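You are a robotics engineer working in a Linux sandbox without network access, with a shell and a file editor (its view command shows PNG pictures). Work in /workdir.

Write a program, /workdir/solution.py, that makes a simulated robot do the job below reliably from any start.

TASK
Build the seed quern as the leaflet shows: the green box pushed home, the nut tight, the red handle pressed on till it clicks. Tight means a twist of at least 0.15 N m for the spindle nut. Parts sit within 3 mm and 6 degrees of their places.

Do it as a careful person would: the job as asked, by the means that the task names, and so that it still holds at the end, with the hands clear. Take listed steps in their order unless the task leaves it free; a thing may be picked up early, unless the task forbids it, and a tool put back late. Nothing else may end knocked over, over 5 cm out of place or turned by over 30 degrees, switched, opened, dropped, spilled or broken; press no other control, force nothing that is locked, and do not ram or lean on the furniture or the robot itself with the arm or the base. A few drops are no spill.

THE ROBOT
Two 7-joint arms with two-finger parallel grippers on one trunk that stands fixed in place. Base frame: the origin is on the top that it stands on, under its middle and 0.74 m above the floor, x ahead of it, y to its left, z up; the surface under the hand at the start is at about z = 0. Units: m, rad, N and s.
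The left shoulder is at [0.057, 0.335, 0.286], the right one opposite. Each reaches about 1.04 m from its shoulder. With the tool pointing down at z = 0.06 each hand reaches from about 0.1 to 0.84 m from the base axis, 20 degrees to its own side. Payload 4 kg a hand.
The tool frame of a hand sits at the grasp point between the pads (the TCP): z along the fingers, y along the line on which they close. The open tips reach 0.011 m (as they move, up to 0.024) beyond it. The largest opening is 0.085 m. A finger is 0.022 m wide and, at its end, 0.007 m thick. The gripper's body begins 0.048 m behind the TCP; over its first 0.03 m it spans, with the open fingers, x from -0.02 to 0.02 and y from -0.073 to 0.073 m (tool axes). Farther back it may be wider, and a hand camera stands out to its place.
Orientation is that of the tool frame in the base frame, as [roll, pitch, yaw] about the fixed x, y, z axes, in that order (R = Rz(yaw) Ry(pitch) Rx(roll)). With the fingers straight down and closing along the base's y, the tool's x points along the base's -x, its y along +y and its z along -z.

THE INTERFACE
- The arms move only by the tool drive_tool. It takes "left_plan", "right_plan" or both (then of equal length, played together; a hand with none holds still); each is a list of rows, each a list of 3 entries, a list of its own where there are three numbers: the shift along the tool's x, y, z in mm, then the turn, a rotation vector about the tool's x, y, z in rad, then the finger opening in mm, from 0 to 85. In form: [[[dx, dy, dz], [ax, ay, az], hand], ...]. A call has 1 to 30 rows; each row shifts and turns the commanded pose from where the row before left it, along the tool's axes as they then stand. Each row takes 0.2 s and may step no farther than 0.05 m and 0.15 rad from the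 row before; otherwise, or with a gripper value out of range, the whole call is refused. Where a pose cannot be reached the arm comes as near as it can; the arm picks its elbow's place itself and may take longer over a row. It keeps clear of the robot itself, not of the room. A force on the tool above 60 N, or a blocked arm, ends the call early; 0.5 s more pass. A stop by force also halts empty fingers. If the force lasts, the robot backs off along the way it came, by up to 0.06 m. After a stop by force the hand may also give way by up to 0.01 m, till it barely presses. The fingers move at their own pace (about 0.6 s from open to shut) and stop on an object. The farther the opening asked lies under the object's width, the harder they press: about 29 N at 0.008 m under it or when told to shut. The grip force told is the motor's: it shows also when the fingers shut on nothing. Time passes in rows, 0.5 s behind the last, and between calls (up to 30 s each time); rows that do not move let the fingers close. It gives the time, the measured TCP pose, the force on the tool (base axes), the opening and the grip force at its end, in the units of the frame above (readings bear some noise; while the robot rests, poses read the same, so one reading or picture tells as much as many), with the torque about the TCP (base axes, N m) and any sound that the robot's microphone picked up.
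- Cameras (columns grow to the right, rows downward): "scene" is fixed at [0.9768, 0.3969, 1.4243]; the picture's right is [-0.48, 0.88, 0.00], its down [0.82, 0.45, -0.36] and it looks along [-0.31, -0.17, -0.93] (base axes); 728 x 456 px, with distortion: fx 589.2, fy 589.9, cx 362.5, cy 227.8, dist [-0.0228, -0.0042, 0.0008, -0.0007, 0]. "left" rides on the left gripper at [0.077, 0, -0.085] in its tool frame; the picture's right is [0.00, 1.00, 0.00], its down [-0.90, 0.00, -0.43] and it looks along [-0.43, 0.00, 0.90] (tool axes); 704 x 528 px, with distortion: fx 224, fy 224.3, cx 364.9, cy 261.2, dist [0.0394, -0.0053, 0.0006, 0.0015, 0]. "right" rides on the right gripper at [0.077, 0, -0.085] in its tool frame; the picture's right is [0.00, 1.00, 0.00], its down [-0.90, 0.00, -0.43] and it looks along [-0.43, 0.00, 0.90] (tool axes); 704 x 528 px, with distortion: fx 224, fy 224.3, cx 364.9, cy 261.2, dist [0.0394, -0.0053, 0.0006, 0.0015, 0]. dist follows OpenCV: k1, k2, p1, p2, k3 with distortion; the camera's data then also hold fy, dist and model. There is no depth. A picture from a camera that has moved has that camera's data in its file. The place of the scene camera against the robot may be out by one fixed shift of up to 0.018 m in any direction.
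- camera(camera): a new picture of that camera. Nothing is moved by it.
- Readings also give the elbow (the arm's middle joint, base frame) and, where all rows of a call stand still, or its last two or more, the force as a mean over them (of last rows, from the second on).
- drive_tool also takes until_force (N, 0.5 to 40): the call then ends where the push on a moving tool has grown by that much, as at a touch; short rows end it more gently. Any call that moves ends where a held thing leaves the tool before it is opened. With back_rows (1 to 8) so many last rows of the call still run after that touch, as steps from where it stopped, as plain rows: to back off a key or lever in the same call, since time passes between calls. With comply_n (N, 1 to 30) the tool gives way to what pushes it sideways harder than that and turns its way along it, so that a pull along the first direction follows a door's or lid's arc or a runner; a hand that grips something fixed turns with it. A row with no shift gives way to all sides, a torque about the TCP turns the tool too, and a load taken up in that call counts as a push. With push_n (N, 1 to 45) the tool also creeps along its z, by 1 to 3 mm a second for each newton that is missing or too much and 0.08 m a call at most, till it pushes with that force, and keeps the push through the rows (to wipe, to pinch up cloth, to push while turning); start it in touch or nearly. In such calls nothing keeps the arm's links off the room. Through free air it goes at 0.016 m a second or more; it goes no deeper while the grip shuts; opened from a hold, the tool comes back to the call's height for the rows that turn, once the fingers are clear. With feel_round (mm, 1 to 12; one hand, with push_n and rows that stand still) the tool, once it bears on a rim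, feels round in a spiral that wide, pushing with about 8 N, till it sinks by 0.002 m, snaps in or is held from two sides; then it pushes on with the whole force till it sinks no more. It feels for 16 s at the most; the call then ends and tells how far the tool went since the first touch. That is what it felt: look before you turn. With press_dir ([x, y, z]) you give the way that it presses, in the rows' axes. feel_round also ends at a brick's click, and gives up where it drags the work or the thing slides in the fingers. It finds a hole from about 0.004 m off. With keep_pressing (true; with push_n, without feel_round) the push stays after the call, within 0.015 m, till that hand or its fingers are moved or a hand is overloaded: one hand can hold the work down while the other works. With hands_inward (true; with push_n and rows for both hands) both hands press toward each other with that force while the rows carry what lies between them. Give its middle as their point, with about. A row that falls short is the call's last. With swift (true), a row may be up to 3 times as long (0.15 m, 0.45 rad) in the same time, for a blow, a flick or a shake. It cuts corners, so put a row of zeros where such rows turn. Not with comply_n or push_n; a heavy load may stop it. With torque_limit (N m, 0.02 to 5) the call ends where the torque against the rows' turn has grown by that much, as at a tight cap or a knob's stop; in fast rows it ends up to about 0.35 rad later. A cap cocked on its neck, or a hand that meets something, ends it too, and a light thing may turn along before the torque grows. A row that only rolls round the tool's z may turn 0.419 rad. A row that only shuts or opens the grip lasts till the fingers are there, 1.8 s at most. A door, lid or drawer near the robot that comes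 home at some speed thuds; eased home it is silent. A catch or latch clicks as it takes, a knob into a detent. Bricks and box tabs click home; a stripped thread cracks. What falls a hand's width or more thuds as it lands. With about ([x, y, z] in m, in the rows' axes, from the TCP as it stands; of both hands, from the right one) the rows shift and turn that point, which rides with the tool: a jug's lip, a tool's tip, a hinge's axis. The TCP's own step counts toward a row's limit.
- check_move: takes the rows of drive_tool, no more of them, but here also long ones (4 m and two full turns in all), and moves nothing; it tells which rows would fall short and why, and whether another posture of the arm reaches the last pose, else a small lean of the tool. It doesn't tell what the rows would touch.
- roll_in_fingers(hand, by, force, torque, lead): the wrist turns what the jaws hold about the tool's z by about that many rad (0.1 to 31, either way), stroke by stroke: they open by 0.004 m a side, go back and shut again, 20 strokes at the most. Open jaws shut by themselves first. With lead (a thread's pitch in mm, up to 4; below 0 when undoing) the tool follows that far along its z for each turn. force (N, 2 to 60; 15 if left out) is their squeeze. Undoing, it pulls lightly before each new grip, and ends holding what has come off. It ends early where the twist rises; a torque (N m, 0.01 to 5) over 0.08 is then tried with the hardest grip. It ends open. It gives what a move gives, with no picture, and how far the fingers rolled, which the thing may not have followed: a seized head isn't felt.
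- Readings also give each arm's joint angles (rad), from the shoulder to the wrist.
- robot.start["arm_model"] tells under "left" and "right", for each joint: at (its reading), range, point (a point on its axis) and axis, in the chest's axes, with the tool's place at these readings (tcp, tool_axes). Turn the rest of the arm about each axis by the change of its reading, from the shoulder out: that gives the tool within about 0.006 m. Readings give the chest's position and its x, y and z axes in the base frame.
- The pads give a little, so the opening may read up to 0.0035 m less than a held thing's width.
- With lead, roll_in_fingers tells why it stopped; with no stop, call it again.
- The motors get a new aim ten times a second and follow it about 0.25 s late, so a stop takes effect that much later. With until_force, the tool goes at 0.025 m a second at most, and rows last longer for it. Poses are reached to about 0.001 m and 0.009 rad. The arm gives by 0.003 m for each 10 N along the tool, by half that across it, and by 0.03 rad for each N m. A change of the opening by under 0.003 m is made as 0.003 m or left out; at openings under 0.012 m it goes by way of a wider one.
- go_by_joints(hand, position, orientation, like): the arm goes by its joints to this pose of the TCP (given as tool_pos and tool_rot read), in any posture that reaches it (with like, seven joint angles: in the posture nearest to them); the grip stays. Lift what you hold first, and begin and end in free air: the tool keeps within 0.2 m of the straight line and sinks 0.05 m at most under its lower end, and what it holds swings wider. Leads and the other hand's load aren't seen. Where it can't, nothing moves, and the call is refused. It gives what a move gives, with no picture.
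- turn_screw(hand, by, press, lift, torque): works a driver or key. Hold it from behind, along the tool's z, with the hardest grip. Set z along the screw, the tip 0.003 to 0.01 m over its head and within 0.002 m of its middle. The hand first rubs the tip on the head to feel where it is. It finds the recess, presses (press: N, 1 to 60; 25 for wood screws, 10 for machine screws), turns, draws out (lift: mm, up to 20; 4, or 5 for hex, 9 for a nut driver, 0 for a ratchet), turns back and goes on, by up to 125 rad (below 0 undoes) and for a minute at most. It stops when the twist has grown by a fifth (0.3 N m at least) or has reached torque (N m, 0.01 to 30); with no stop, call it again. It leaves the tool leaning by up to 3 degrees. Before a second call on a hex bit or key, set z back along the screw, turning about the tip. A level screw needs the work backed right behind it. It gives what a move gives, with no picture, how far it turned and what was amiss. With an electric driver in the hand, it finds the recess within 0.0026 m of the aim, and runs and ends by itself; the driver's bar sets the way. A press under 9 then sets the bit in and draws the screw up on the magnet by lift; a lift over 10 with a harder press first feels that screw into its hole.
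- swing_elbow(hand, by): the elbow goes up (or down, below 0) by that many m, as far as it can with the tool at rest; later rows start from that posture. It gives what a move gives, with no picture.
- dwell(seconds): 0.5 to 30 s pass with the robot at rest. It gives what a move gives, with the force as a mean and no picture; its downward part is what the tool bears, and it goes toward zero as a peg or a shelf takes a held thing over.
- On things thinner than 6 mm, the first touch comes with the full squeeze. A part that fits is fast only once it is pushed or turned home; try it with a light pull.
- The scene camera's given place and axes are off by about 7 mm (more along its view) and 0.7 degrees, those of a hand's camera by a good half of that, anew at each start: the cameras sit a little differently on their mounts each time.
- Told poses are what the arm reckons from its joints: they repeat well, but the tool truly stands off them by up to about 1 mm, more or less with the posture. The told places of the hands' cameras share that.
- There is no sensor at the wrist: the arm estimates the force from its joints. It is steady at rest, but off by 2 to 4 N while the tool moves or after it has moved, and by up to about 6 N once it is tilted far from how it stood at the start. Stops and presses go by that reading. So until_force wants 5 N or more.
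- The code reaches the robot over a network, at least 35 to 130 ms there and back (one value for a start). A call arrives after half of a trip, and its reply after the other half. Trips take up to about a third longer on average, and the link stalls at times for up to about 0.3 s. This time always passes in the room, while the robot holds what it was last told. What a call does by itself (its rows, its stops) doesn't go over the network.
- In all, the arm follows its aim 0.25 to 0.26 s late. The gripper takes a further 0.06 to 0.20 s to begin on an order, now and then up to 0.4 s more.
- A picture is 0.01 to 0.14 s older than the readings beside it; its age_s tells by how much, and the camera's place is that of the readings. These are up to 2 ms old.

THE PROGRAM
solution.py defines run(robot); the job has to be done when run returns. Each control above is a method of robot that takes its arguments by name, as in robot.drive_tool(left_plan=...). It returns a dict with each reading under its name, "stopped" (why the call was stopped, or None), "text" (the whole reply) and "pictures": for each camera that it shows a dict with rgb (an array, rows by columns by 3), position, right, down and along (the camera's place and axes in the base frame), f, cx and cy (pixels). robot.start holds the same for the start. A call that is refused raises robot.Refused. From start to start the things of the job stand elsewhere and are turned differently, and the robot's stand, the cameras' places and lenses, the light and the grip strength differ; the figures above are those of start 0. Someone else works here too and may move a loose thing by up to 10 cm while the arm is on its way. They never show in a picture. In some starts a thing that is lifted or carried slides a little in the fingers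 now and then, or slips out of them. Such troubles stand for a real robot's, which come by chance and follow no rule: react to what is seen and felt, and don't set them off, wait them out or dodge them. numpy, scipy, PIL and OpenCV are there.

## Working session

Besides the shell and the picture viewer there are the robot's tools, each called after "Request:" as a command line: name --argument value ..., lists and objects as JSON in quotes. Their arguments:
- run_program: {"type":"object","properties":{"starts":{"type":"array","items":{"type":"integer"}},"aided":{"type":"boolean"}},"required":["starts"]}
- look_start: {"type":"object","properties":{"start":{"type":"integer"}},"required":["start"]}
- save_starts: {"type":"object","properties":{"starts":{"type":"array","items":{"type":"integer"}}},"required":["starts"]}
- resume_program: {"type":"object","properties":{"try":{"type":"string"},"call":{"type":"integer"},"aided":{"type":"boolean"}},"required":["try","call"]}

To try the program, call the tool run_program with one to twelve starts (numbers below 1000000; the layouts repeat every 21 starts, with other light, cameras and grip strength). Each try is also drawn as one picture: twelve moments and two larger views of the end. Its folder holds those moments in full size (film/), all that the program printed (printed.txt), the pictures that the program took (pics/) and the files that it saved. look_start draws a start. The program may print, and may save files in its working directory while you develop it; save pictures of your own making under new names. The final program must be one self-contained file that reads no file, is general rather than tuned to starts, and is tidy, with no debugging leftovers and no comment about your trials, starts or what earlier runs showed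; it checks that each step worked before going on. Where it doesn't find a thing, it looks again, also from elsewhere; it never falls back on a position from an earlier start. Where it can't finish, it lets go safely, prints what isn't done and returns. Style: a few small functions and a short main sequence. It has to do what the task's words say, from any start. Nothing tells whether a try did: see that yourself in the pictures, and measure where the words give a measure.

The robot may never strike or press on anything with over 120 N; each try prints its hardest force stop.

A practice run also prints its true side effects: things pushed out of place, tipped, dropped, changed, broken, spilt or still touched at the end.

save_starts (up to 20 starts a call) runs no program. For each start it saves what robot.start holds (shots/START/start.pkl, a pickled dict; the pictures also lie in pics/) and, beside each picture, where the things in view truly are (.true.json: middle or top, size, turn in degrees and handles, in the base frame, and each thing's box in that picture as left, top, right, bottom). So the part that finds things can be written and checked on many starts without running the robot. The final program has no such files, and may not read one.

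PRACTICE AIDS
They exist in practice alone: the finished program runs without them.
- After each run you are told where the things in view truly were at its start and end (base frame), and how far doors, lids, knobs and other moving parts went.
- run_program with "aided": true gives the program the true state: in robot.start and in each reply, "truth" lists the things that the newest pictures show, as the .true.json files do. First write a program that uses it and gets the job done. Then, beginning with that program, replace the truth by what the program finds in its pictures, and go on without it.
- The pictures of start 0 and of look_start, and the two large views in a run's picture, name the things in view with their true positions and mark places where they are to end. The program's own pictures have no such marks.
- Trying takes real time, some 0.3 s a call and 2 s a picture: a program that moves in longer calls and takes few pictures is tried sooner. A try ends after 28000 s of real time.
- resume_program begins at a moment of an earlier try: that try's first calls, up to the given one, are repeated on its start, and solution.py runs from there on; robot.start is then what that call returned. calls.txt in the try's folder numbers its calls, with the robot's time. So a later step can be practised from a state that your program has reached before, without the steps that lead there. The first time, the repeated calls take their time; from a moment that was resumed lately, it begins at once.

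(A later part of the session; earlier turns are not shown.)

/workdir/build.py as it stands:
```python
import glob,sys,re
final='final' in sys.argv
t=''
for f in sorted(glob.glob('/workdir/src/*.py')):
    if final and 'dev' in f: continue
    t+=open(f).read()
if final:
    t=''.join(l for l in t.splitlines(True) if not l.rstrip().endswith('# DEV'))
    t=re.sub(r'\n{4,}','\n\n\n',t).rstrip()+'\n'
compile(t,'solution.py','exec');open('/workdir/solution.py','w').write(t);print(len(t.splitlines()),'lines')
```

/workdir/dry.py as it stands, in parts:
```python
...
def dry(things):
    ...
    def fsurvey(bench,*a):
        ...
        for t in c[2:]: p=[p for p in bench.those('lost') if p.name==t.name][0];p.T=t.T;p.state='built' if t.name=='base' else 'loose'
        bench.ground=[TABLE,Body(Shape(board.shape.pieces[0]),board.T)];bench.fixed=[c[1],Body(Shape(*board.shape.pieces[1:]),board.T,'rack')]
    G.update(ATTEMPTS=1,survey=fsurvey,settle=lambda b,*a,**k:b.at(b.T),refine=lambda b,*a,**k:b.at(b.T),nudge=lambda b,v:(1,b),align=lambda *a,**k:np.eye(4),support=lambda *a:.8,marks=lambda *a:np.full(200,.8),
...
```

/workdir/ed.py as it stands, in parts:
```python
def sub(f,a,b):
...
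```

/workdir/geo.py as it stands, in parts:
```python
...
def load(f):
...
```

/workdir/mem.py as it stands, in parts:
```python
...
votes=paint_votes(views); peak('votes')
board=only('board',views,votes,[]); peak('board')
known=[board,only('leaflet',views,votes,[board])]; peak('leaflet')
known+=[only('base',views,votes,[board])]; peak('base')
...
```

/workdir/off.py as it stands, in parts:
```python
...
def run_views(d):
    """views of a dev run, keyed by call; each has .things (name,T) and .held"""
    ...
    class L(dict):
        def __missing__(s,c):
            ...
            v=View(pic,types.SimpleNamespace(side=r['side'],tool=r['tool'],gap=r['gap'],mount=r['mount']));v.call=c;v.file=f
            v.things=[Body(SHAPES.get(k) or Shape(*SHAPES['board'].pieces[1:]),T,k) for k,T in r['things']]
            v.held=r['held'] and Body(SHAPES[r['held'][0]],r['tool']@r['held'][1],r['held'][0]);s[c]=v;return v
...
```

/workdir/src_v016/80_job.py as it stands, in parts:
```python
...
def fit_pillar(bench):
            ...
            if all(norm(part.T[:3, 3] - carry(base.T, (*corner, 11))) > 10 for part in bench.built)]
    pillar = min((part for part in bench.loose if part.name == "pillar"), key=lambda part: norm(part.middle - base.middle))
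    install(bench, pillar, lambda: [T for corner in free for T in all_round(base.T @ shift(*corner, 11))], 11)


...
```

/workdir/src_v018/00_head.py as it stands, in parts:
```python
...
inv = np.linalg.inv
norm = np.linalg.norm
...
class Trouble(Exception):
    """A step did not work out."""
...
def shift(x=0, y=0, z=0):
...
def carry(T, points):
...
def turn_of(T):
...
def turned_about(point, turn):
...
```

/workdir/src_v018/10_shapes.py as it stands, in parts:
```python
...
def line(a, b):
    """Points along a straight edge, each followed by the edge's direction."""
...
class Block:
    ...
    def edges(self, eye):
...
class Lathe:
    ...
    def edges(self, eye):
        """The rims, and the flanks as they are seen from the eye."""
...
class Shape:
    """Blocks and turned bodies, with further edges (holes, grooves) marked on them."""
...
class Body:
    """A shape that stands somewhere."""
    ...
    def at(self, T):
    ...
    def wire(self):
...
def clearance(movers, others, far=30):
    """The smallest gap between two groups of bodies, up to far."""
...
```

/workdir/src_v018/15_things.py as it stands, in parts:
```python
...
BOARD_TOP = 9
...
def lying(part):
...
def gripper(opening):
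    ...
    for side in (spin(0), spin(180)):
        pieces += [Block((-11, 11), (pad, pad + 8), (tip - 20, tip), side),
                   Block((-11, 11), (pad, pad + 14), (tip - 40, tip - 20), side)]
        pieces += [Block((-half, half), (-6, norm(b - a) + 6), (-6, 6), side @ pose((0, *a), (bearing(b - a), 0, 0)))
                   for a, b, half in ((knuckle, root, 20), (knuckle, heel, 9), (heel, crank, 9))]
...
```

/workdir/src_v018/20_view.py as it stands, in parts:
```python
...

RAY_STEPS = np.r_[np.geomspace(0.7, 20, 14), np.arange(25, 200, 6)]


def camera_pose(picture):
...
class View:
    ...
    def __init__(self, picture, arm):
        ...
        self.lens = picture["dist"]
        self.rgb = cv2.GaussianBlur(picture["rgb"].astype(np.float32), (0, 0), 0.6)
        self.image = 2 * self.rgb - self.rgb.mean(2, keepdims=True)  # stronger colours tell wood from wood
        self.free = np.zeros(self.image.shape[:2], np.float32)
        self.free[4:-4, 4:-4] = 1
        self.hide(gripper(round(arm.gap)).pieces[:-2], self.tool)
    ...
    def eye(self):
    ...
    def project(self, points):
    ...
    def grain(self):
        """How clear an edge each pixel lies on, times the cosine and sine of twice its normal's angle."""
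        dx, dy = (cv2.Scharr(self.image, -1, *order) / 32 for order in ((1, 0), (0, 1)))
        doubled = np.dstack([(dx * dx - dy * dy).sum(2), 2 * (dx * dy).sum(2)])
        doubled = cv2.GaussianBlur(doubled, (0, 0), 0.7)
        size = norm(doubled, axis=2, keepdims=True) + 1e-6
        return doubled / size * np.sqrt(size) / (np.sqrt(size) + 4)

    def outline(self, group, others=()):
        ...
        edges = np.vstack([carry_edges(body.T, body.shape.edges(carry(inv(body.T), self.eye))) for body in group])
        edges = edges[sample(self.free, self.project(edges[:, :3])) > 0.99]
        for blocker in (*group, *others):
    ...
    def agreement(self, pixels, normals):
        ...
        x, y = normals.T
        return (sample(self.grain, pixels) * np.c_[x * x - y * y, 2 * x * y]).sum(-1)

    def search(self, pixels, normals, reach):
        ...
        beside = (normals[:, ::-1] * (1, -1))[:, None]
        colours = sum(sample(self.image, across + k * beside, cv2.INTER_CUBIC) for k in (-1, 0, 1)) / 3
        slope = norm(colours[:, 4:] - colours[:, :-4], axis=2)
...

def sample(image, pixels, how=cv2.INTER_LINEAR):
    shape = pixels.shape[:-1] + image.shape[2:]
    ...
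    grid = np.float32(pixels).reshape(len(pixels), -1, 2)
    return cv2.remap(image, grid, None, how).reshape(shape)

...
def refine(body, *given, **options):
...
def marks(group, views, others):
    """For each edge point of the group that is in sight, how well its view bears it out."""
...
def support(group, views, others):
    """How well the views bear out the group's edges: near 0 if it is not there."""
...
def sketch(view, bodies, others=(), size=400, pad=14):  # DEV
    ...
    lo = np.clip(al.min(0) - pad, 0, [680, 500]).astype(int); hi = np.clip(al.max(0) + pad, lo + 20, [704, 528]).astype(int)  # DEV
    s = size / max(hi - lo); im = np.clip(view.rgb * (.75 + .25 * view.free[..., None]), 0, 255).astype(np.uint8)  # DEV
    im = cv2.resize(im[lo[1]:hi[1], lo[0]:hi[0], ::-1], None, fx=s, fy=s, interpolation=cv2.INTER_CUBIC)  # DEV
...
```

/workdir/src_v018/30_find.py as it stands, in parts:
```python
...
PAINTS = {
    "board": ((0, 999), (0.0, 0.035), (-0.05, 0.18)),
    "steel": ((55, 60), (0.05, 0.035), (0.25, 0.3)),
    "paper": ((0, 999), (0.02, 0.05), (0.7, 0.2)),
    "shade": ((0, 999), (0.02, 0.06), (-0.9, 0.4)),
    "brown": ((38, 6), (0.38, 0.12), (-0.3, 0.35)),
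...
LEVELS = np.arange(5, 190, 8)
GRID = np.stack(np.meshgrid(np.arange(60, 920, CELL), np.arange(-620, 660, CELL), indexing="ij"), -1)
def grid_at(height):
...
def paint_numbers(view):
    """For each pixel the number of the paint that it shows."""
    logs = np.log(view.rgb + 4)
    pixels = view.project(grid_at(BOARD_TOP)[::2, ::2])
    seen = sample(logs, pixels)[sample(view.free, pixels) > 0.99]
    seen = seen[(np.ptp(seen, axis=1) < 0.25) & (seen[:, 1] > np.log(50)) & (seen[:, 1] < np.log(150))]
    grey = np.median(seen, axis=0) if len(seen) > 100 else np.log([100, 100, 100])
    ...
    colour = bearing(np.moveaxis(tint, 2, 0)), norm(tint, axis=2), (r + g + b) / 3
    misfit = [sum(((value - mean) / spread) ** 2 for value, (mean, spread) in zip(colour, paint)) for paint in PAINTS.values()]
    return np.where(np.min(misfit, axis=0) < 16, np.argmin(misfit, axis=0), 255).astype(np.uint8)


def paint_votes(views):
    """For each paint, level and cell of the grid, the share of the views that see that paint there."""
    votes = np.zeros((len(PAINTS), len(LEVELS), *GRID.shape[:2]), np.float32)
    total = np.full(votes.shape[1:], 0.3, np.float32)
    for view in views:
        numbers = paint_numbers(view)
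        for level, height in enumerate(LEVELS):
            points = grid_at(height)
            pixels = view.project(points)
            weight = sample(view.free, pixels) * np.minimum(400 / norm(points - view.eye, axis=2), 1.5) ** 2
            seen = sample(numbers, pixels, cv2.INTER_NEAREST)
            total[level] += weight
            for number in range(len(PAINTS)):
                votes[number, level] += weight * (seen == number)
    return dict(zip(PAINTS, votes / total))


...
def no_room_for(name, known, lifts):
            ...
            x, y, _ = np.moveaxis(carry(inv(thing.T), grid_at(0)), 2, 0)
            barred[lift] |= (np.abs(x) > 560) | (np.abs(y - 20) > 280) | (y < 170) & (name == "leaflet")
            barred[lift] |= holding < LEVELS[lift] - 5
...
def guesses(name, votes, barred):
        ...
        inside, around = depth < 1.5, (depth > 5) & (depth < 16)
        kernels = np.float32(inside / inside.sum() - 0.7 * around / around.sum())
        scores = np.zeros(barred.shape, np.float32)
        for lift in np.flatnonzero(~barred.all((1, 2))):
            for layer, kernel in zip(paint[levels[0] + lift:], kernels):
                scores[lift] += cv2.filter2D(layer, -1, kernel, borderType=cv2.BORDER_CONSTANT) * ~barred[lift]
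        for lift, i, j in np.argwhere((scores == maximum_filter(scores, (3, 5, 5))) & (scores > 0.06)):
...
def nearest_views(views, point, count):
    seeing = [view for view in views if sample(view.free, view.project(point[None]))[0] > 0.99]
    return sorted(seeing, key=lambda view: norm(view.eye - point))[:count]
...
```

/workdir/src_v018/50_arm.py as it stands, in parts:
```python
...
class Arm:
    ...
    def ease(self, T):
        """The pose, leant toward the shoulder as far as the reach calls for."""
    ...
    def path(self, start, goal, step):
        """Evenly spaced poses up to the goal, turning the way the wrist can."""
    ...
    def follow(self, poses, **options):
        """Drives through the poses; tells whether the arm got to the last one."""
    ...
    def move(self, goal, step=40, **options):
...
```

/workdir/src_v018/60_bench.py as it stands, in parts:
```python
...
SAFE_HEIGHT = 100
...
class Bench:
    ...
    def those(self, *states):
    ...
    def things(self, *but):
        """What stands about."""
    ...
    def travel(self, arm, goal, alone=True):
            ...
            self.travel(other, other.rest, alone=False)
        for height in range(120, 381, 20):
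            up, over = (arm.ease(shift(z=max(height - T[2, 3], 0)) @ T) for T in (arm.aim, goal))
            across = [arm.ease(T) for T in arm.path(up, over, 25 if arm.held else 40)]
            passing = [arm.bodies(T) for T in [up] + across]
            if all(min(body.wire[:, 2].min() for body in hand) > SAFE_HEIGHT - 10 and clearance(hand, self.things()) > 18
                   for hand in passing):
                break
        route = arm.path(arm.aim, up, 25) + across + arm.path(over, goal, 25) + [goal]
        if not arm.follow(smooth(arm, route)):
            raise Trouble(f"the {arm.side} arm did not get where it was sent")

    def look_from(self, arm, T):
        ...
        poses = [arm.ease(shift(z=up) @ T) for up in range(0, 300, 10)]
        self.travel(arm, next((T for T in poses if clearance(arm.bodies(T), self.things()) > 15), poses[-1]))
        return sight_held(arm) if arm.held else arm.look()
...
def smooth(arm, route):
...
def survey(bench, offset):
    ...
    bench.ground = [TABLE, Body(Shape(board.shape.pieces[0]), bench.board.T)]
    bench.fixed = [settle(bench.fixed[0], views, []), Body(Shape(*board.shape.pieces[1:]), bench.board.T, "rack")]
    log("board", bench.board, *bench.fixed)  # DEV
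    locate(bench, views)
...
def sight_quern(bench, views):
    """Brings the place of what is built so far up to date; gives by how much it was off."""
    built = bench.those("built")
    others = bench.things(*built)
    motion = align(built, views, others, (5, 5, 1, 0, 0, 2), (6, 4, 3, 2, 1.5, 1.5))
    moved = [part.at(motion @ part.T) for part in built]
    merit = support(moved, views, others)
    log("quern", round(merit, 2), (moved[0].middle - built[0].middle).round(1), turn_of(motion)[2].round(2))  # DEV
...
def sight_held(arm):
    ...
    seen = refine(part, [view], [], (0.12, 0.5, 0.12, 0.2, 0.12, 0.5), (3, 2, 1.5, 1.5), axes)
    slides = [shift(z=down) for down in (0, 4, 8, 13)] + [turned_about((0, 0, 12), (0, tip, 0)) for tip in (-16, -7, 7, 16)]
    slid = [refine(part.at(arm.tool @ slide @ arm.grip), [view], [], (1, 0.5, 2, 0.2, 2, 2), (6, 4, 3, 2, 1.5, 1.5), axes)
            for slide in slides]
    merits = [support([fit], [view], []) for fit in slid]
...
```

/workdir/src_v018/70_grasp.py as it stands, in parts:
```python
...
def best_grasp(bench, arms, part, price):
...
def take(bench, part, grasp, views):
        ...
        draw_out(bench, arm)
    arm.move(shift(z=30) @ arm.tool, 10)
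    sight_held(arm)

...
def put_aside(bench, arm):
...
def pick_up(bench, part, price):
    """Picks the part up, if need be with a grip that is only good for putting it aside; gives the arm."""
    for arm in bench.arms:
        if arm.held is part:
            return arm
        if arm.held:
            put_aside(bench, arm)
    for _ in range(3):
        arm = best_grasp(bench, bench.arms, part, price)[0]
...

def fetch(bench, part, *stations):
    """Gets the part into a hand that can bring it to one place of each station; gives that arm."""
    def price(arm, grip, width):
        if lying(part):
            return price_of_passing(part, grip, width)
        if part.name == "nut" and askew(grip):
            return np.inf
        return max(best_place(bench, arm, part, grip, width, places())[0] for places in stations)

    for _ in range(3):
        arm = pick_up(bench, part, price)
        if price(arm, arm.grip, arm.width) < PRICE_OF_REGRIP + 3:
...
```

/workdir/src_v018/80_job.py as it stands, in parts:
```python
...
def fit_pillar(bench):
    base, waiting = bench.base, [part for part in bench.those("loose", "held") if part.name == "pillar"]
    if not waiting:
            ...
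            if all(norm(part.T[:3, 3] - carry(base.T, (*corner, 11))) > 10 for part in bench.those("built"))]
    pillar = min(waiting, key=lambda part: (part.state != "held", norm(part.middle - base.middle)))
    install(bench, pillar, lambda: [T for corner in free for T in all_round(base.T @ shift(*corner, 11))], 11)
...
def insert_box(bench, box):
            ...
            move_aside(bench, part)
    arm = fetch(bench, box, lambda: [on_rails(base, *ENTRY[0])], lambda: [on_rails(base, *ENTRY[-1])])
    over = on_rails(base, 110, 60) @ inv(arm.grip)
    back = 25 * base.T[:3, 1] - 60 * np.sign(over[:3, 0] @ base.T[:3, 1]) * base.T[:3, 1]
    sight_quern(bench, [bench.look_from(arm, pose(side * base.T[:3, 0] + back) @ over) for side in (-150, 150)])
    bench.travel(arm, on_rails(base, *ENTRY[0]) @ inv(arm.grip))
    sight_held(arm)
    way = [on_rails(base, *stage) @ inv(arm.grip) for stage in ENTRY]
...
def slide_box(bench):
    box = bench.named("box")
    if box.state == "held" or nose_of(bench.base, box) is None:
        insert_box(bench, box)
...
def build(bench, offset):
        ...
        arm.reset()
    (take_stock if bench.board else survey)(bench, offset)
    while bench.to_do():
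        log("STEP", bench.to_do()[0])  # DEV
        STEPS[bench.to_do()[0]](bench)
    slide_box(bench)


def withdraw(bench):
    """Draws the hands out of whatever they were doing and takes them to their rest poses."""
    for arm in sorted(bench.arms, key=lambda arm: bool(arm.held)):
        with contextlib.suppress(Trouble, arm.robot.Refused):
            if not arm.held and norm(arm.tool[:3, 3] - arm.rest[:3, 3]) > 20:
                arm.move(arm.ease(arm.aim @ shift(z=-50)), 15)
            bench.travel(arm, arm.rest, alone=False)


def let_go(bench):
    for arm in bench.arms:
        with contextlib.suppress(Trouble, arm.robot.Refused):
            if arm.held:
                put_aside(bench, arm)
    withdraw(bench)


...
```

```bash
cd /workdir && sed -i "s/board=only('board',views,votes,\[\])/board=only('board',views[:8],votes,[])/; s/only('leaflet',views,/only('leaflet',views[:8],/" mem.py && OMP_NUM_THREADS=1 python3 mem.py | cut -c1-130 | tail -9; python3 - <<'E'
from ed import sub
sub('20_view.py','''np.arange(25, 200, 6)]
''','''np.arange(25, 200, 6)]
FINE = 100  # images are kept as small whole numbers, in steps of one part in this many
''')
sub('20_view.py','''        self.rgb = cv2.GaussianBlur(picture["rgb"].astype(np.float32), (0, 0), 0.6)
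        self.image = 2 * self.rgb - self.rgb.mean(2, keepdims=True)  # stronger colours tell wood from wood
        self.free = np.zeros(self.image.shape[:2], np.float32)
''','''        self.rgb = cv2.GaussianBlur(picture["rgb"].astype(np.int16) * FINE, (0, 0), 0.6)
        self.free = np.zeros(self.rgb.shape[:2], np.uint8)
''')
sub('20_view.py','''        dx, dy = (cv2.Scharr(self.image, -1, *order) / 32 for order in ((1, 0), (0, 1)))
''','''        dx, dy = (cv2.Scharr(vivid(self.rgb), -1, *order) / 32 for order in ((1, 0), (0, 1)))
''')
sub('20_view.py','''        return doubled / size * np.sqrt(size) / (np.sqrt(size) + 4)
''','''        return np.int16(np.round(FINE * doubled / size * np.sqrt(size) / (np.sqrt(size) + 4)))

    def sees(self, points):
        return sample(self.free, self.project(points)) > 0
''')
sub('20_view.py','''edges[sample(self.free, self.project(edges[:, :3])) > 0.99]''','''edges[self.sees(edges[:, :3])]''')
sub('20_view.py','''2 * x * y]).sum(-1)''','''2 * x * y]).sum(-1) / FINE''')
sub('20_view.py','''sum(sample(self.image, across + k * beside, cv2.INTER_CUBIC) for k in (-1, 0, 1)) / 3''','''vivid(sum(sample(self.rgb, across + k * beside, cv2.INTER_CUBIC) for k in (-1, 0, 1)) / 3)''')
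sub('20_view.py','''def sample(image''','''def vivid(rgb):
    """Stronger colours, which tell wood from wood."""
    rgb = np.float32(rgb) / FINE
    return 2 * rgb - rgb.mean(-1, keepdims=True)


def sample(image''')
sub('20_view.py','''cv2.remap(image, grid, None, how).reshape(shape)''','''np.float32(cv2.remap(image, grid, None, how)).reshape(shape)''')
sub('20_view.py','''np.clip(view.rgb * (.75''','''np.clip(view.rgb / FINE * (.75''')
sub('30_find.py','''    logs = np.log(view.rgb + 4)
    pixels = view.project(grid_at(BOARD_TOP)[::2, ::2])
    seen = sample(logs, pixels)[sample(view.free, pixels) > 0.99]
''','''    logs, ground = np.log(np.float32(view.rgb) / FINE + 4), grid_at(BOARD_TOP)[::2, ::2]
    seen = sample(logs, view.project(ground))[view.sees(ground)]
''')
sub('30_find.py','''    misfit = [sum(((value - mean) / spread) ** 2 for value, (mean, spread) in zip(colour, paint)) for paint in PAINTS.values()]
    return np.where(np.min(misfit, axis=0) < 16, np.argmin(misfit, axis=0), 255).astype(np.uint8)
''','''    numbers, least = np.full(r.shape, 255, np.uint8), 16
    for number, paint in enumerate(PAINTS.values()):
        misfit = sum(((value - mean) / spread) ** 2 for value, (mean, spread) in zip(colour, paint))
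        numbers[misfit < least], least = number, np.minimum(misfit, least)
    return numbers
''')
sub('30_find.py','''    """For each paint, level and cell of the grid, the share of the views that see that paint there."""
    votes = np.zeros((len(PAINTS), len(LEVELS), *GRID.shape[:2]), np.float32)
    total = np.full(votes.shape[1:], 0.3, np.float32)
    for view in views:
        numbers = paint_numbers(view)
        for level, height in enumerate(LEVELS):
            points = grid_at(height)
            pixels = view.project(points)
            weight = sample(view.free, pixels) * np.minimum(400 / norm(points - view.eye, axis=2), 1.5) ** 2
            seen = sample(numbers, pixels, cv2.INTER_NEAREST)
            total[level] += weight
            for number in range(len(PAINTS)):
                votes[number, level] += weight * (seen == number)
    return dict(zip(PAINTS, votes / total))
''','''    """For each paint, level and cell of the grid, the percentage of the views that see that paint there."""
    votes = np.zeros((len(PAINTS), len(LEVELS), *GRID.shape[:2]), np.uint8)
    painted = [paint_numbers(view) for view in views]
    for level, height in enumerate(LEVELS):
        points, counts, total = grid_at(height), np.zeros(votes[:, level].shape, np.float32), 0.3
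        for view, numbers in zip(views, painted):
            pixels = view.project(points)
            weight = sample(view.free, pixels) * np.float32(np.minimum(400 / norm(points - view.eye, axis=2), 1.5) ** 2)
            counts += weight * (sample(numbers, pixels, cv2.INTER_NEAREST) == np.arange(len(PAINTS))[:, None, None])
            total += weight
        votes[:, level] = np.round(100 * counts / total)
    return dict(zip(PAINTS, votes))
''')
sub('30_find.py','''around / around.sum())
''','''around / around.sum()) / 100
''')
sub('30_find.py','cv2.filter2D(layer, -1, kernel,','cv2.filter2D(layer, cv2.CV_32F, kernel,')
sub('30_find.py','''if sample(view.free, view.project(point[None]))[0] > 0.99]''','''if view.sees(point[None])[0]]''')
sub('15_things.py','''        pieces += [Block((-11, 11), (pad, pad + 8), (tip - 20, tip), side),
                   Block((-11, 11), (pad, pad + 14), (tip - 40, tip - 20), side)]
''','''        pieces += [Block((-11, 11), (pad, pad + thick), (tip - back, tip - front), side)
                   for thick, front, back in ((7.5, 0, 4), (12, 4, 12), (14, 12, 40))]
''')
E
echo; OMP_NUM_THREADS=1 python3 mem.py | cut -c1-130
```

```text
base 382 MB peak; 376 now 14.3 s
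deck <deck [436.0, -383.0, 1.1] yaw 70.9 tilt 0.0> 0.48 382 MB peak; 376 now 17.9 s
box <box [457.6, 116.4, 2.0] yaw -89.5 tilt 0.0> 0.48 382 MB peak; 380 now 21.0 s
bed stone <bed stone [388.2, 268.9, 9.0] yaw 2.0 tilt 0.0> 0.21 382 MB peak; 380 now 22.5 s
runner <runner [591.9, 319.1, 2.5] yaw -2.2 tilt 0.0> 0.53 382 MB peak; 380 now 24.5 s
hopper <hopper [661.3, 107.6, 9.9] yaw 2.7 tilt 0.0> 0.41 382 MB peak; 380 now 25.7 s
pillar <pillar [211.1, 169.7, 170.4] yaw -171.6 tilt 92.5> 0.48 382 MB peak; 380 now 34.9 s
handle <handle [649.5, -71.7, 20.6] yaw -135.8 tilt 91.0> 0.30 382 MB peak; 380 now 35.9 s
nut <nut [674.6, -139.4, -2.5] yaw 0.2 tilt 0.0> 0.33 382 MB peak; 380 now 37.3 s

import 99 MB peak; 99 now 0.5 s
14 views 135 MB peak; 135 now 0.7 s
votes 171 MB peak; 157 now 3.6 s
board 193 MB peak; 186 now 7.7 s
leaflet 221 MB peak; 202 now 9.7 s
0/0 way round base [267.0,71.0]
base 221 MB peak; 211 now 13.7 s
deck <deck [436.0, -382.9, 1.4] yaw 70.9 tilt 0.0> 0.48 221 MB peak; 211 now 17.3 s
box <box [457.6, 116.4, 2.1] yaw -89.4 tilt 0.0> 0.48 221 MB peak; 212 now 20.4 s
bed stone <bed stone [388.3, 268.8, 9.0] yaw 3.3 tilt 0.0> 0.22 221 MB peak; 212 now 21.8 s
runner <runner [591.6, 317.9, 7.8] yaw -5.3 tilt 0.0> 0.52 221 MB peak; 212 now 23.8 s
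hopper <hopper [660.8, 106.9, 10.6] yaw 0.7 tilt 0.0> 0.42 221 MB peak; 212 now 25.1 s
pillar <pillar [212.2, 169.6, 171.2] yaw -171.3 tilt 92.5> 0.47 221 MB peak; 212 now 33.5 s
handle <handle [698.0, -26.4, 19.1] yaw 156.5 tilt 89.4> 0.30 221 MB peak; 212 now 34.6 s
nut <nut [674.6, -139.4, -2.5] yaw 0.1 tilt 0.0> 0.33 221 MB peak; 212 now 36.1 s
```

```bash
cd /workdir && grep -E "held hopper" runs/018_start{47,46,55}/log.txt | cut -c1-200; python3 - <<'E'
from off import *
for run,cs in (('018_start47',(290,294,297,302,305,310)),('018_start46',None),('018_start55',None)):
  V=run_views(run)
  for c in V.calls:
    if cs and c not in cs: continue
    if not cs and c<250: continue
    v=V[c]
    if not v.held or v.held.name!='hopper': continue
    part=v.held; axes=v.tool[:3,:3]; grip=inv(v.tool)@part.T; o=[]
    for roll in (-16,-8,0,8,16):
        f=refine(part.at(v.tool@turned_about((0,0,0),(roll,0,0))@grip),[v],[],(1,.5,2,2,2,2),(6,4,3,2,1.5,1.5),axes)
        o.append(f"{support([f],[v],[]):.2f} {fmt(turn_of(inv(v.tool)@f.T@inv(grip)).round(0)[:2])}")
    print(run,c,round(v.arm.gap,1),*o)
E
```

```text
runs/018_start47/log.txt:679/284 held hopper 0.72 [0.72,0.72,0.44,0.15,0.37,0.61,0.63,0.14] [-0.18,-0.01,-0.08] free [-0.54,-0.0,0.19] [0.0,-0.5,-0.0] gap 66.8
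runs/018_start47/log.txt:683/286 held hopper 0.39 [0.4,0.37,0.16,0.02,0.21,0.44,0.43,0.1] [-0.29,0.62,-0.18] free [-0.53,-1.5,-1.41] [0.1,-3.7,0.0] gap 66.4
runs/018_start47/log.txt:686/289 held hopper 0.45 [0.45,0.46,0.24,0.11,0.2,0.43,0.41,0.23] [-0.14,0.1,-0.08] free [-0.38,-1.24,1.53] [0.1,-0.5,0.1] gap 66.4
runs/018_start47/log.txt:693/294 held hopper 0.4 [0.39,0.39,0.17,0.03,0.3,0.4,0.34,0.1] [-0.06,0.05,-0.05] free [-1.73,-2.0,-0.19] [0.0,-6.3,-0.0] gap 66.4
runs/018_start47/log.txt:696/297 held hopper 0.46 [0.46,0.47,0.2,0.11,0.29,0.43,0.42,0.22] [-0.01,-0.04,-0.02] free [-0.76,-0.36,1.68] [0.2,-0.1,0.0] gap 66.4
runs/018_start47/log.txt:704/302 held hopper 0.39 [0.39,0.39,0.17,0.02,0.32,0.41,0.34,0.08] [-0.0,0.02,-0.03] free [-1.46,-2.16,-0.26] [0.0,-6.1,-0.1] gap 66.4
runs/018_start47/log.txt:706/305 held hopper 0.46 [0.46,0.47,0.19,0.12,0.32,0.43,0.41,0.21] [-0.01,-0.07,-0.02] free [-0.47,-0.34,1.38] [0.2,0.3,-0.0] gap 66.4
runs/018_start47/log.txt:716/310 held hopper 0.42 [0.43,0.43,0.2,0.14,0.42,0.47,0.57,0.11] [0.01,0.08,-0.02] free [-0.57,-2.98,-0.63] [0.4,2.1,-0.6] gap 66.4
runs/018_start47/log.txt:790/348 held hopper 0.71 [0.71,0.71,0.6,0.15,0.37,0.71,0.62,0.18] [-0.11,-0.08,-0.09] free [-0.44,-0.08,0.17] [-0.0,-0.6,0.1] gap 66.4
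runs/018_start47/log.txt:793/350 held hopper 0.68 [0.68,0.68,0.38,0.08,0.37,0.69,0.56,0.21] [-0.02,-0.03,-0.0] free [-0.46,-0.02,0.38] [0.0,-0.6,-0.0] gap 66.4
runs/018_start47/log.txt:796/353 held hopper 0.7 [0.7,0.7,0.43,0.2,0.33,0.7,0.59,0.32] [-0.03,-0.01,0.0] free [-0.36,-0.0,0.3] [-0.0,-0.5,0.1] gap 66.4
runs/018_start46/log.txt:667/258 held hopper 0.72 [0.72,0.72,0.61,0.18,0.42,0.72,0.62,0.3] [0.17,0.15,0.16] free [-0.14,0.15,0.54] [-0.0,-0.6,-0.1] gap 67.6
runs/018_start46/log.txt:671/260 held hopper 0.68 [0.68,0.68,0.39,0.13,0.35,0.68,0.58,0.18] [0.03,-0.03,0.05] free [-0.33,-0.01,0.42] [-0.0,-0.5,0.0] gap 67.6
runs/018_start46/log.txt:674/263 held hopper 0.7 [0.71,0.71,0.43,0.19,0.35,0.71,0.6,0.3] [-0.01,0.02,0.02] free [-0.35,0.04,0.34] [-0.0,-0.5,0.1] gap 67.6
runs/018_start55/log.txt:744/316 held hopper 0.68 [0.68,0.68,0.22,0.1,0.4,0.68,0.56,0.13] [0.04,-0.26,0.05] free [-0.5,-0.27,0.55] [0.1,-0.7,-0.1] gap 67.2
runs/018_start55/log.txt:749/318 held hopper 0.63 [0.63,0.63,0.15,0.11,0.27,0.64,0.5,0.08] [-0.01,-0.01,0.06] free [-0.58,0.01,0.58] [-0.0,-0.7,0.0] gap 67.2
runs/018_start55/log.txt:752/321 held hopper 0.68 [0.67,0.67,0.22,0.2,0.36,0.68,0.57,0.22] [-0.01,-0.01,0.04] free [-0.27,-0.01,0.3] [0.0,-0.3,-0.1] gap 67.2
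018_start47 294 66.4 0.13 [-13.0,-1.0] 0.29 [-4.0,-1.0] 0.71 [6.0,-1.0] 0.71 [6.0,-1.0] 0.38 [11.0,-0.0]
018_start47 297 66.4 0.10 [-12.0,-1.0] 0.27 [-4.0,-1.0] 0.73 [6.0,-1.0] 0.73 [6.0,-1.0] 0.36 [11.0,-0.0]
018_start47 302 66.4 0.13 [-12.0,-1.0] 0.31 [-3.0,-1.0] 0.71 [5.0,-1.0] 0.71 [6.0,-1.0] 0.37 [11.0,-1.0]
018_start47 305 66.4 0.11 [-12.0,-1.0] 0.30 [-4.0,-1.0] 0.73 [5.0,-1.0] 0.73 [6.0,-1.0] 0.37 [11.0,-0.0]
018_start47 310 66.4 0.25 [-12.0,-2.0] 0.37 [-4.0,-3.0] 0.72 [5.0,-1.0] 0.72 [6.0,-1.0] 0.72 [6.0,-1.0]
018_start46 258 67.6 0.33 [-11.0,-2.0] 0.56 [-3.0,-1.0] 0.72 [-0.0,-0.0] 0.72 [0.0,-0.0] 0.26 [11.0,-1.0]
018_start46 260 67.6 0.23 [-12.0,-2.0] 0.45 [-4.0,-1.0] 0.68 [-0.0,-0.0] 0.43 [4.0,-0.0] 0.27 [11.0,0.0]
018_start46 263 67.6 0.27 [-12.0,-2.0] 0.44 [-6.0,-0.0] 0.71 [-0.0,-0.0] 0.71 [0.0,-0.0] 0.23 [13.0,-1.0]
018_start55 316 67.2 0.22 [-12.0,-1.0] 0.41 [-5.0,-1.0] 0.68 [-0.0,-0.0] 0.41 [5.0,-1.0] 0.25 [11.0,-1.0]
018_start55 318 67.2 0.24 [-13.0,0.0] 0.36 [-5.0,-0.0] 0.63 [0.0,-0.0] 0.31 [6.0,-1.0] 0.15 [12.0,-0.0]
018_start55 321 67.2 0.24 [-12.0,-0.0] 0.39 [-5.0,0.0] 0.68 [-0.0,-0.0] 0.38 [6.0,-0.0] 0.20 [12.0,-0.0]
```

```bash
cd /workdir && awk '($1>=481 && $1<=485) || ($1>=916 && $1<=917)' runs/018_start58/replies.txt | cut -c1-600; cat dryall.sh; sed -n 90,110p dry.py
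```

```text
481 drive_tool {'left_plan': 12} t: 1177.8 | tool_pos: [0.6905,0.517,0.1191] | tool_rot: [3.14,0.001,1.185] | ft_force: [0.2,-1.0,-0.4] | mean force: [-0.34,-0.1,-1.29] | moment: [0.11,0.21,0.01] | finger_gap: 0.0853 | grasp_force: 0.1 | joint angles: [-0.45,1.049,-0.473,0.827,0.415,1.337,-1.086] | elbow: [0.3839,0.494,0.4981]
482 camera {'camera': 'left'} 
483 drive_tool {'left_plan': 16} t: 1181.7 | tool_pos: [0.6912,0.5065,0.1258] | tool_rot: [-3.122,-0.005,-0.576] | ft_force: [-8.6,-13.8,9.1] | mean force: [-8.62,-13.83,8.87] | moment: [0.82,-0.38,0.25] | finger_gap: 0.0835 | grasp_force: 0.0 | joint angles: [-0.532,1.094,-0.806,0.859,0.721,1.391,0.518] | elbow: [0.377,0.5251,0.4828]
484 drive_tool {'left_plan': 5} t: 1183.3 | tool_pos: [0.6901,0.5165,0.1698] | tool_rot: [-3.136,-0.002,-0.567] | ft_force: [0.0,0.1,-0.8] | moment: [-0.06,0.08,0.0] | finger_gap: 0.0853 | grasp_force: 0.0 | joint angles: [-0.518,1.068,-0.805,0.742,0.688,1.511,0.576] | elbow: [0.375,0.5179,0.4929]
485 drive_tool {'left_plan': 10} t: 1185.9 | tool_pos: [0.4511,0.3802,0.2917] | tool_rot: [3.14,0.004,-0.002] | ft_force: [1.4,1.2,-3.0] | mean force: [0.48,0.08,-1.9] | moment: [-0.12,0.27,0.21] | finger_gap: 0.0853 | grasp_force: 0.0 | joint angles: [-0.806,0.361,-0.93,1.625,0.295,1.311,-0.169] | elbow: [0.1542,0.4391,0.6811]
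916 drive_tool {'left_plan': 15} t: 2240.8 | tool_pos: [0.6908,0.5043,0.1239] | tool_rot: [-3.129,0.002,-0.581] | ft_force: [-6.7,-10.4,3.2] | mean force: [-6.99,-10.53,4.4] | moment: [0.55,-0.11,0.15] | finger_gap: 0.0844 | grasp_force: 0.0 | joint angles: [-0.396,1.012,-0.365,0.857,0.328,1.309,0.693] | elbow: [0.3862,0.4729,0.511]
917 drive_tool {'left_plan': 5} t: 2242.4 | tool_pos: [0.6909,0.5121,0.1697] | tool_rot: [-3.14,0.003,-0.572] | ft_force: [-0.5,0.1,-1.4] | moment: [-0.14,-0.05,0.05] | finger_gap: 0.0853 | grasp_force: 0.1 | joint angles: [-0.405,0.998,-0.4,0.74,0.34,1.45,0.71] | elbow: [0.3821,0.4739,0.5159]
cd /workdir; (python3 dry.py 0 1 2 3 4 5 6 7 8 9 10 > /tmp/d1 2>&1 &  python3 dry.py 11 12 13 14 15 16 17 18 19 20 > /tmp/d2 2>&1; wait); cat /tmp/d1 /tmp/d2 | cut -c1-300
    for n in [int(a) for a in sys.argv[1:] if a!='-v'] or range(21):
        t0=time.time();R=dry(world(n))
        print('==',n,'t',round(R.t),'cpu',round(time.time()-t0),'tw',round(R.maxtw),'parked',[l.split()[2] for l in DEV['lines'] if ' park ' in l],R.worst,flush=True)
```

```bash
cd /workdir && python3 - <<'E'
from off import *
ims=[]
for s in (58,63,47,51):
    f=f'runs/018_start{s}/pics/000_scene.png'; J=json.load(open(f[:-4]+'.json')); im=cv2.imread(f); C=camera_pose(J)
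    def pr(P):
        l=carry(inv(C),P); return np.int32(l[:,:2]/l[:,2:]*J['f']+[J['cx'],J['cy']])
    for y in (-700,-600,500,600,700):
        u=pr([(200,y,0),(800,y,0)]); cv2.line(im,tuple(u[0]),tuple(u[1]),(0,255,0),1); cv2.putText(im,str(y),tuple(u[1]),0,.4,(0,0,255))
    for x in (750,800):
        u=pr([(x,-700,0),(x,700,0)]); cv2.line(im,tuple(u[0]),tuple(u[1]),(255,255,0),1)
    cv2.putText(im,str(s),(5,20),0,.7,(0,255,255),2); cv2.imwrite(f'v/a{len(ims)}.png',im); ims.append(0)
V=run_views('018_start58'); cv2.imwrite('v/a4.png',cv2.imread(V[482].file)[:456]); cv2.imwrite('v/a5.png',cv2.imread(V[V.calls[2]].file)[:456])
E
python3 sheet.py v/s.png 2 1 v/a[0-5].png
```

```text
(no output)
```

View /workdir/v/s.png

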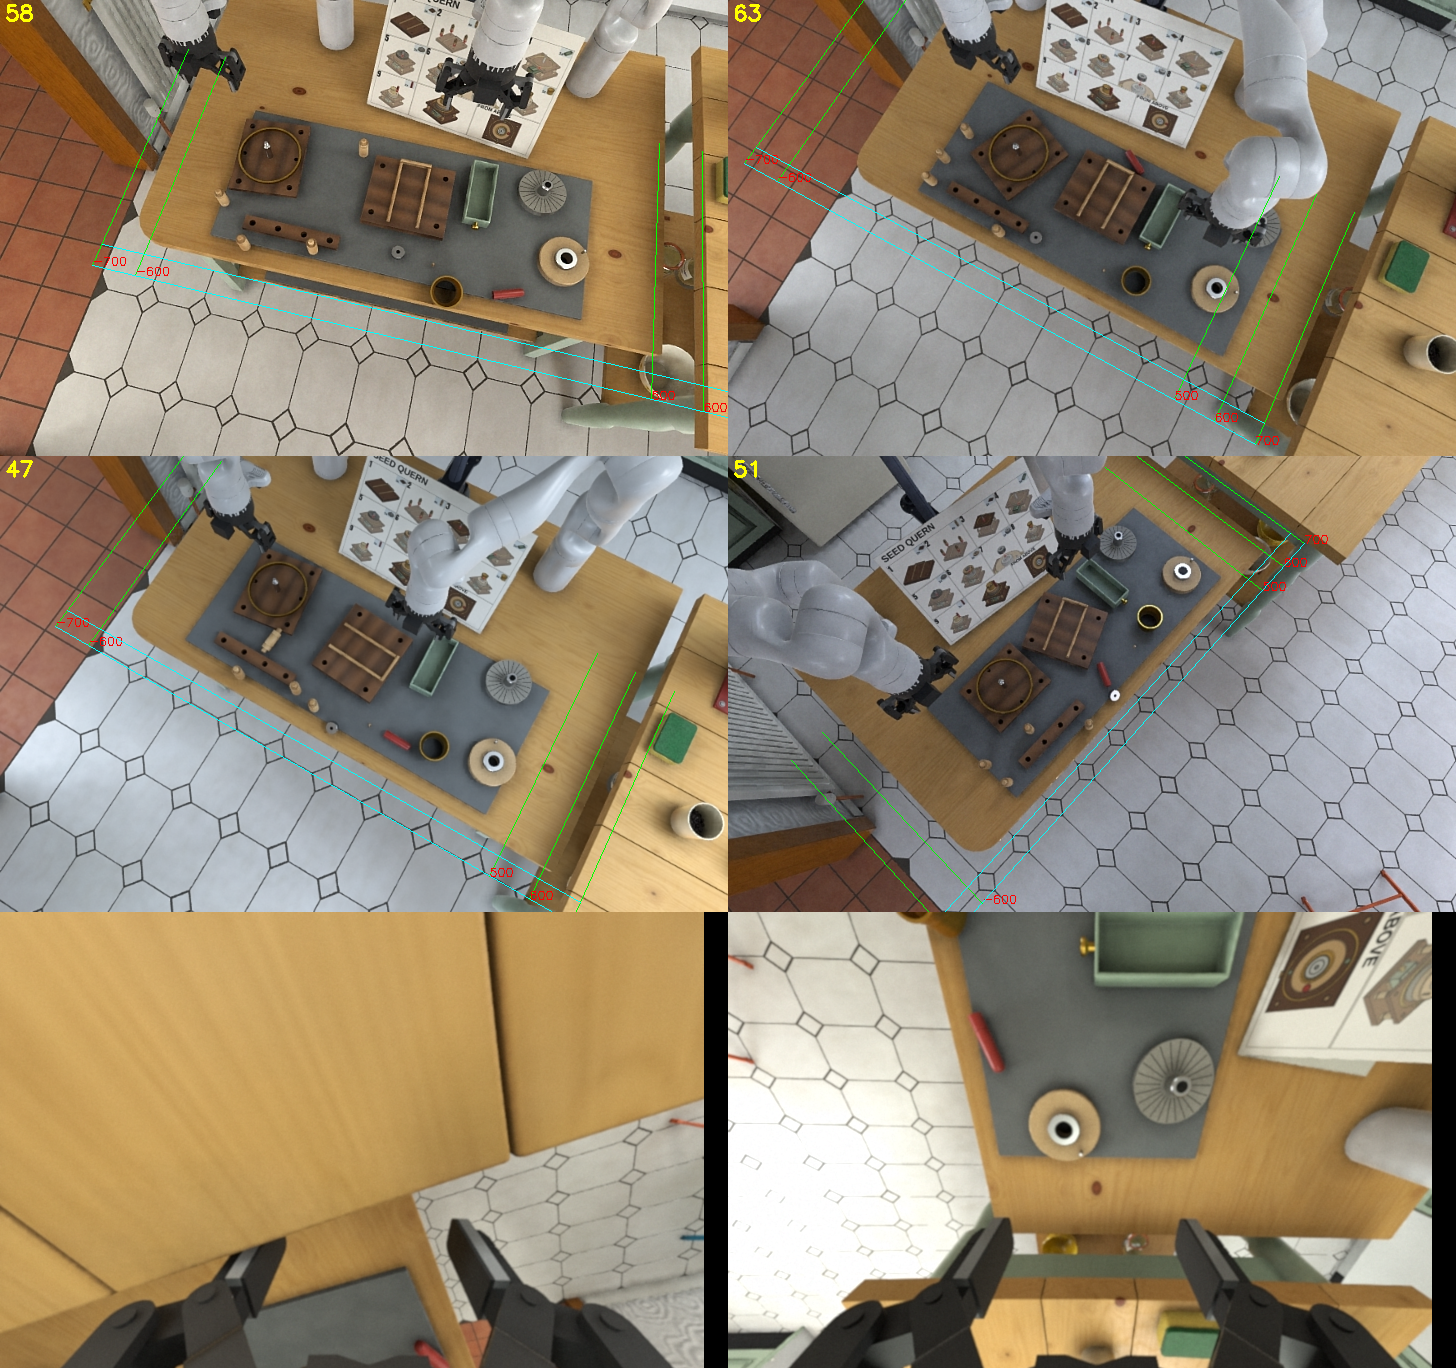

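```bash
cd /workdir && python3 - <<'E'
from ed import sub
sub('15_things.py','''TABLE = ''','''FENCE = Shape(Block((520, 530), (-300, 300), (0, 170)))  # keeps the hands off the counter beyond the board's left end
TABLE = ''')
sub('30_find.py','(np.abs(x) > 560) | (np.abs(y - 20) > 280)','(np.abs(x + 30) > 520) | (np.abs(y - 40) > 260)')
sub('60_bench.py','''Body(Shape(*board.shape.pieces[1:]), bench.board.T, "rack")]
''','''Body(Shape(*board.shape.pieces[1:]), bench.board.T, "rack"),
                   Body(FENCE, bench.board.T, "fence")]
''')
sub('60_bench.py','''        for height in range(120, 381, 20):
            up, over = (arm.ease(shift(z=max(height - T[2, 3], 0)) @ T) for T in (arm.aim, goal))
            across = [arm.ease(T) for T in arm.path(up, over, 25 if arm.held else 40)]
            passing = [arm.bodies(T) for T in [up] + across]
            if all(min(body.wire[:, 2].min() for body in hand) > SAFE_HEIGHT - 10 and clearance(hand, self.things()) > 18
                   for hand in passing):
                break
        route = arm.path(arm.aim, up, 25) + across + arm.path(over, goal, 25) + [goal]
        if not arm.follow(smooth(arm, route)):
            raise Trouble(f"the {arm.side} arm did not get where it was sent")
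''','''        across = self.low_road(arm, goal) if arm.held else self.high_road(arm, goal)
        route = arm.path(arm.aim, across[0], 25) + across[1:] + arm.path(across[-1], goal, 25) + [goal]
        if not arm.follow(smooth(arm, route)):
            raise Trouble(f"the {arm.side} arm did not get where it was sent")

    def clear(self, arm, T, floor, gap=18):
        """Whether the hand and its load, at that pose, are above the floor height and away from all things."""
        bodies = arm.bodies(T)
        return min(body.wire[:, 2].min() for body in bodies) > floor and clearance(bodies, self.things()) > gap

    def high_road(self, arm, goal):
        """The way for an empty hand, which passes above anything that may stand about."""
        for height in range(120, 381, 20):
            up, over = (arm.ease(shift(z=max(height - T[2, 3], 0)) @ T) for T in (arm.aim, goal))
            across = [up] + [arm.ease(T) for T in arm.path(up, over, 40)]
            if all(self.clear(arm, T, SAFE_HEIGHT - 10) for T in across):
                break
        return across

    def low_road(self, arm, goal):
        """The way for a load, which rises only where things are in its way, so that it never has far to fall."""
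        low = min(arm.aim[2, 3], goal[2, 3])
        start, end = (shift(z=low - T[2, 3]) @ T for T in (arm.aim, goal))
        level = [start] + arm.path(start, end, 20)
        rises = np.array([next((up for up in range(0, 300, 8) if self.clear(arm, arm.ease(shift(z=up) @ T), BOARD_TOP + 16)), 300)
                          for T in level], float)
        rises[[0, -1]] = np.maximum(rises[[0, -1]], (arm.aim[2, 3] - low, goal[2, 3] - low))
        rises = maximum_filter(rises, 3)
        rises = np.minimum(np.maximum.accumulate(rises), np.maximum.accumulate(rises[::-1])[::-1])
        return [arm.ease(shift(z=up) @ T) for up, T in zip(rises, level)]
''')
sub('60_bench.py','if clearance(arm.bodies(T), self.things()) > 15), poses[-1]))','if self.clear(arm, T, 0, 15)), poses[-1]))')
sub('60_bench.py','''    built = bench.those("built")
    others = bench.things(*built)
    motion =''','''    built = bench.those("built")
    others = bench.things(*built)
    if len(marks(built, views, others)) < 40:
        return np.eye(4)
    motion =''')
sub('60_bench.py','''    slides = [shift(z=down) for down in (0, 4, 8, 13)] + [turned_about((0, 0, 12), (0, tip, 0)) for tip in (-16, -7, 7, 16)]
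    slid = [refine(part.at(arm.tool @ slide @ arm.grip), [view], [], (1, 0.5, 2, 0.2, 2, 2), (6, 4, 3, 2, 1.5, 1.5), axes)
''','''    roll = 2 if part.name == "hopper" else 0.2  # held by its rim, the hopper can also tip toward a finger
    tips = [(0, tip, 0) for tip in (-16, -7, 7, 16)] + [(tip * roll, 0, 0) for tip in (-4, 4)]
    slides = [shift(z=down) for down in (0, 4, 8, 13)] + [turned_about((0, 0, 12), tip) for tip in tips]
    slid = [refine(part.at(arm.tool @ slide @ arm.grip), [view], [], (1, 0.5, 2, roll, 2, 2), (6, 4, 3, 2, 1.5, 1.5), axes)
''')
sub('70_grasp.py','''    arm.move(shift(z=30) @ arm.tool, 10)
''','''    arm.move(shift(z=20) @ arm.tool, 10)
''')
sub('70_grasp.py','''    for arm in bench.arms:
        if arm.held is part:
            return arm
        if arm.held:
            put_aside(bench, arm)
    for _ in range(3):''','''    for _ in range(3):''')
sub('70_grasp.py','''def fetch(bench, part, *stations):
    """Gets the part into a hand that can bring it to one place of each station; gives that arm."""
    def price(arm, grip, width):
        if lying(part):
            return price_of_passing(part, grip, width)
        if part.name == "nut" and askew(grip):
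            return np.inf
        return max(best_place(bench, arm, part, grip, width, places())[0] for places in stations)

    for _ in range(3):
''','''def price_of_bringing(bench, part, stations, arm, grip, width):
    if lying(part):
        return price_of_passing(part, grip, width)
    if part.name == "nut" and askew(grip):
        return np.inf
    return max(best_place(bench, arm, part, grip, width, places())[0] for places in stations)


def fetch(bench, part, *stations):
    """Gets the part into a hand that can bring it to one place of each station; gives that arm."""
    price = functools.partial(price_of_bringing, bench, part, stations)
    for _ in range(3):
''')
sub('80_job.py','''    base, waiting = bench.base, [part for part in bench.those("loose", "held") if part.name == "pillar"]''','''    base, waiting = bench.base, [part for part in bench.those("loose") if part.name == "pillar"]''')
sub('80_job.py','key=lambda part: (part.state != "held", norm(part.middle - base.middle)))','key=lambda part: norm(part.middle - base.middle))')
sub('80_job.py','''    arm = fetch(bench, box, lambda: [on_rails(base, *ENTRY[0])], lambda: [on_rails(base, *ENTRY[-1])])
    over = on_rails(base, 110, 60) @ inv(arm.grip)
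''','''    stations = lambda: [on_rails(base, *ENTRY[0])], lambda: [on_rails(base, *ENTRY[-1])]
    arm, grasp, _, _ = best_grasp(bench, bench.arms, box, functools.partial(price_of_bringing, bench, box, stations))
    over = on_rails(base, 110, 60) @ inv(box.T) @ grasp
''')
sub('80_job.py','''for side in (-150, 150)])
''','''for side in (-150, 150)])
    arm = fetch(bench, box, *stations)
''')
sub('80_job.py','''    if box.state == "held" or nose_of(bench.base, box) is None:''','''    if nose_of(bench.base, box) is None:''')
sub('80_job.py','''    (take_stock if bench.board else survey)(bench, offset)
''','''    (take_stock if bench.board else survey)(bench, offset)
    for arm in bench.arms:
        if arm.held:
            put_aside(bench, arm)
''')
sub('80_job.py','''def withdraw(bench):
    """Draws the hands out of whatever they were doing and takes them to their rest poses."""
    for arm in sorted(bench.arms, key=lambda arm: bool(arm.held)):
        with contextlib.suppress(Trouble, arm.robot.Refused):
            if not arm.held and norm(arm.tool[:3, 3] - arm.rest[:3, 3]) > 20:
                arm.move(arm.ease(arm.aim @ shift(z=-50)), 15)
            bench.travel(arm, arm.rest, alone=False)


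def let_go(bench):
    for arm in bench.arms:
        with contextlib.suppress(Trouble, arm.robot.Refused):
            if arm.held:
                put_aside(bench, arm)
    withdraw(bench)
''','''def withdraw(bench):
    """Sets down what is held, draws the hands out of whatever they were doing and takes them to their rest poses."""
    for arm in sorted(bench.arms, key=lambda arm: bool(arm.held)):
        with contextlib.suppress(Trouble, arm.robot.Refused):
            if arm.held:
                put_aside(bench, arm)
        with contextlib.suppress(Trouble, arm.robot.Refused):
            if not arm.held and norm(arm.tool[:3, 3] - arm.rest[:3, 3]) > 20:
                arm.move(arm.ease(arm.aim @ shift(z=-50)), 15)
            bench.travel(arm, arm.rest, alone=False)
''')
sub('80_job.py','''            withdraw(bench)
    let_go(bench)
''','''            withdraw(bench)
    withdraw(bench)
''')
E
sed -i "s/Body(Shape(\*board.shape.pieces\[1:\]),board.T,'rack')\]/Body(Shape(*board.shape.pieces[1:]),board.T,'rack'),Body(FENCE,board.T,'fence')]/" dry.py
sed -i "s/SHAPES.get(k) or Shape/SHAPES.get(k) or (k=='fence' and FENCE) or Shape/" off.py
(time OMP_NUM_THREADS=1 timeout 570 sh dryall.sh) 2>&1 | grep -v "is built"
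```

```text
== 0 t 509 cpu 20 tw 130 parked ['handle'] []
== 1 t 483 cpu 19 tw 130 parked [] []
== 2 t 540 cpu 29 tw 130 parked ['handle', 'nut'] []
== 3 t 549 cpu 21 tw 131 parked ['bed'] []
== 4 t 490 cpu 27 tw 129 parked [] []
== 5 t 521 cpu 23 tw 131 parked ['nut'] []
== 6 t 466 cpu 19 tw 130 parked [] []
== 7 t 509 cpu 19 tw 131 parked [] []
== 8 t 476 cpu 16 tw 140 parked [] [(155, 'reach', 'left', 0.0)]
== 9 t 558 cpu 24 tw 130 parked ['handle', 'nut'] []
== 10 t 473 cpu 18 tw 130 parked [] []
== 11 t 480 cpu 19 tw 130 parked [] []
== 12 t 529 cpu 27 tw 130 parked ['handle'] []
== 13 t 509 cpu 21 tw 130 parked ['handle'] []
== 14 t 470 cpu 18 tw 148 parked [] []
== 15 t 484 cpu 18 tw 130 parked [] []
== 16 t 484 cpu 16 tw 130 parked [] []
== 17 t 512 cpu 17 tw 162 parked [] []
== 18 t 497 cpu 16 tw 130 parked ['nut'] []
== 19 t 489 cpu 16 tw 164 parked [] []
== 20 t 568 cpu 24 tw 131 parked ['handle'] []

real	3m54.813s
user	6m57.898s
sys	0m0.139s
```

```bash
cd /workdir && python3 build.py
```

```text
1799 lines
```

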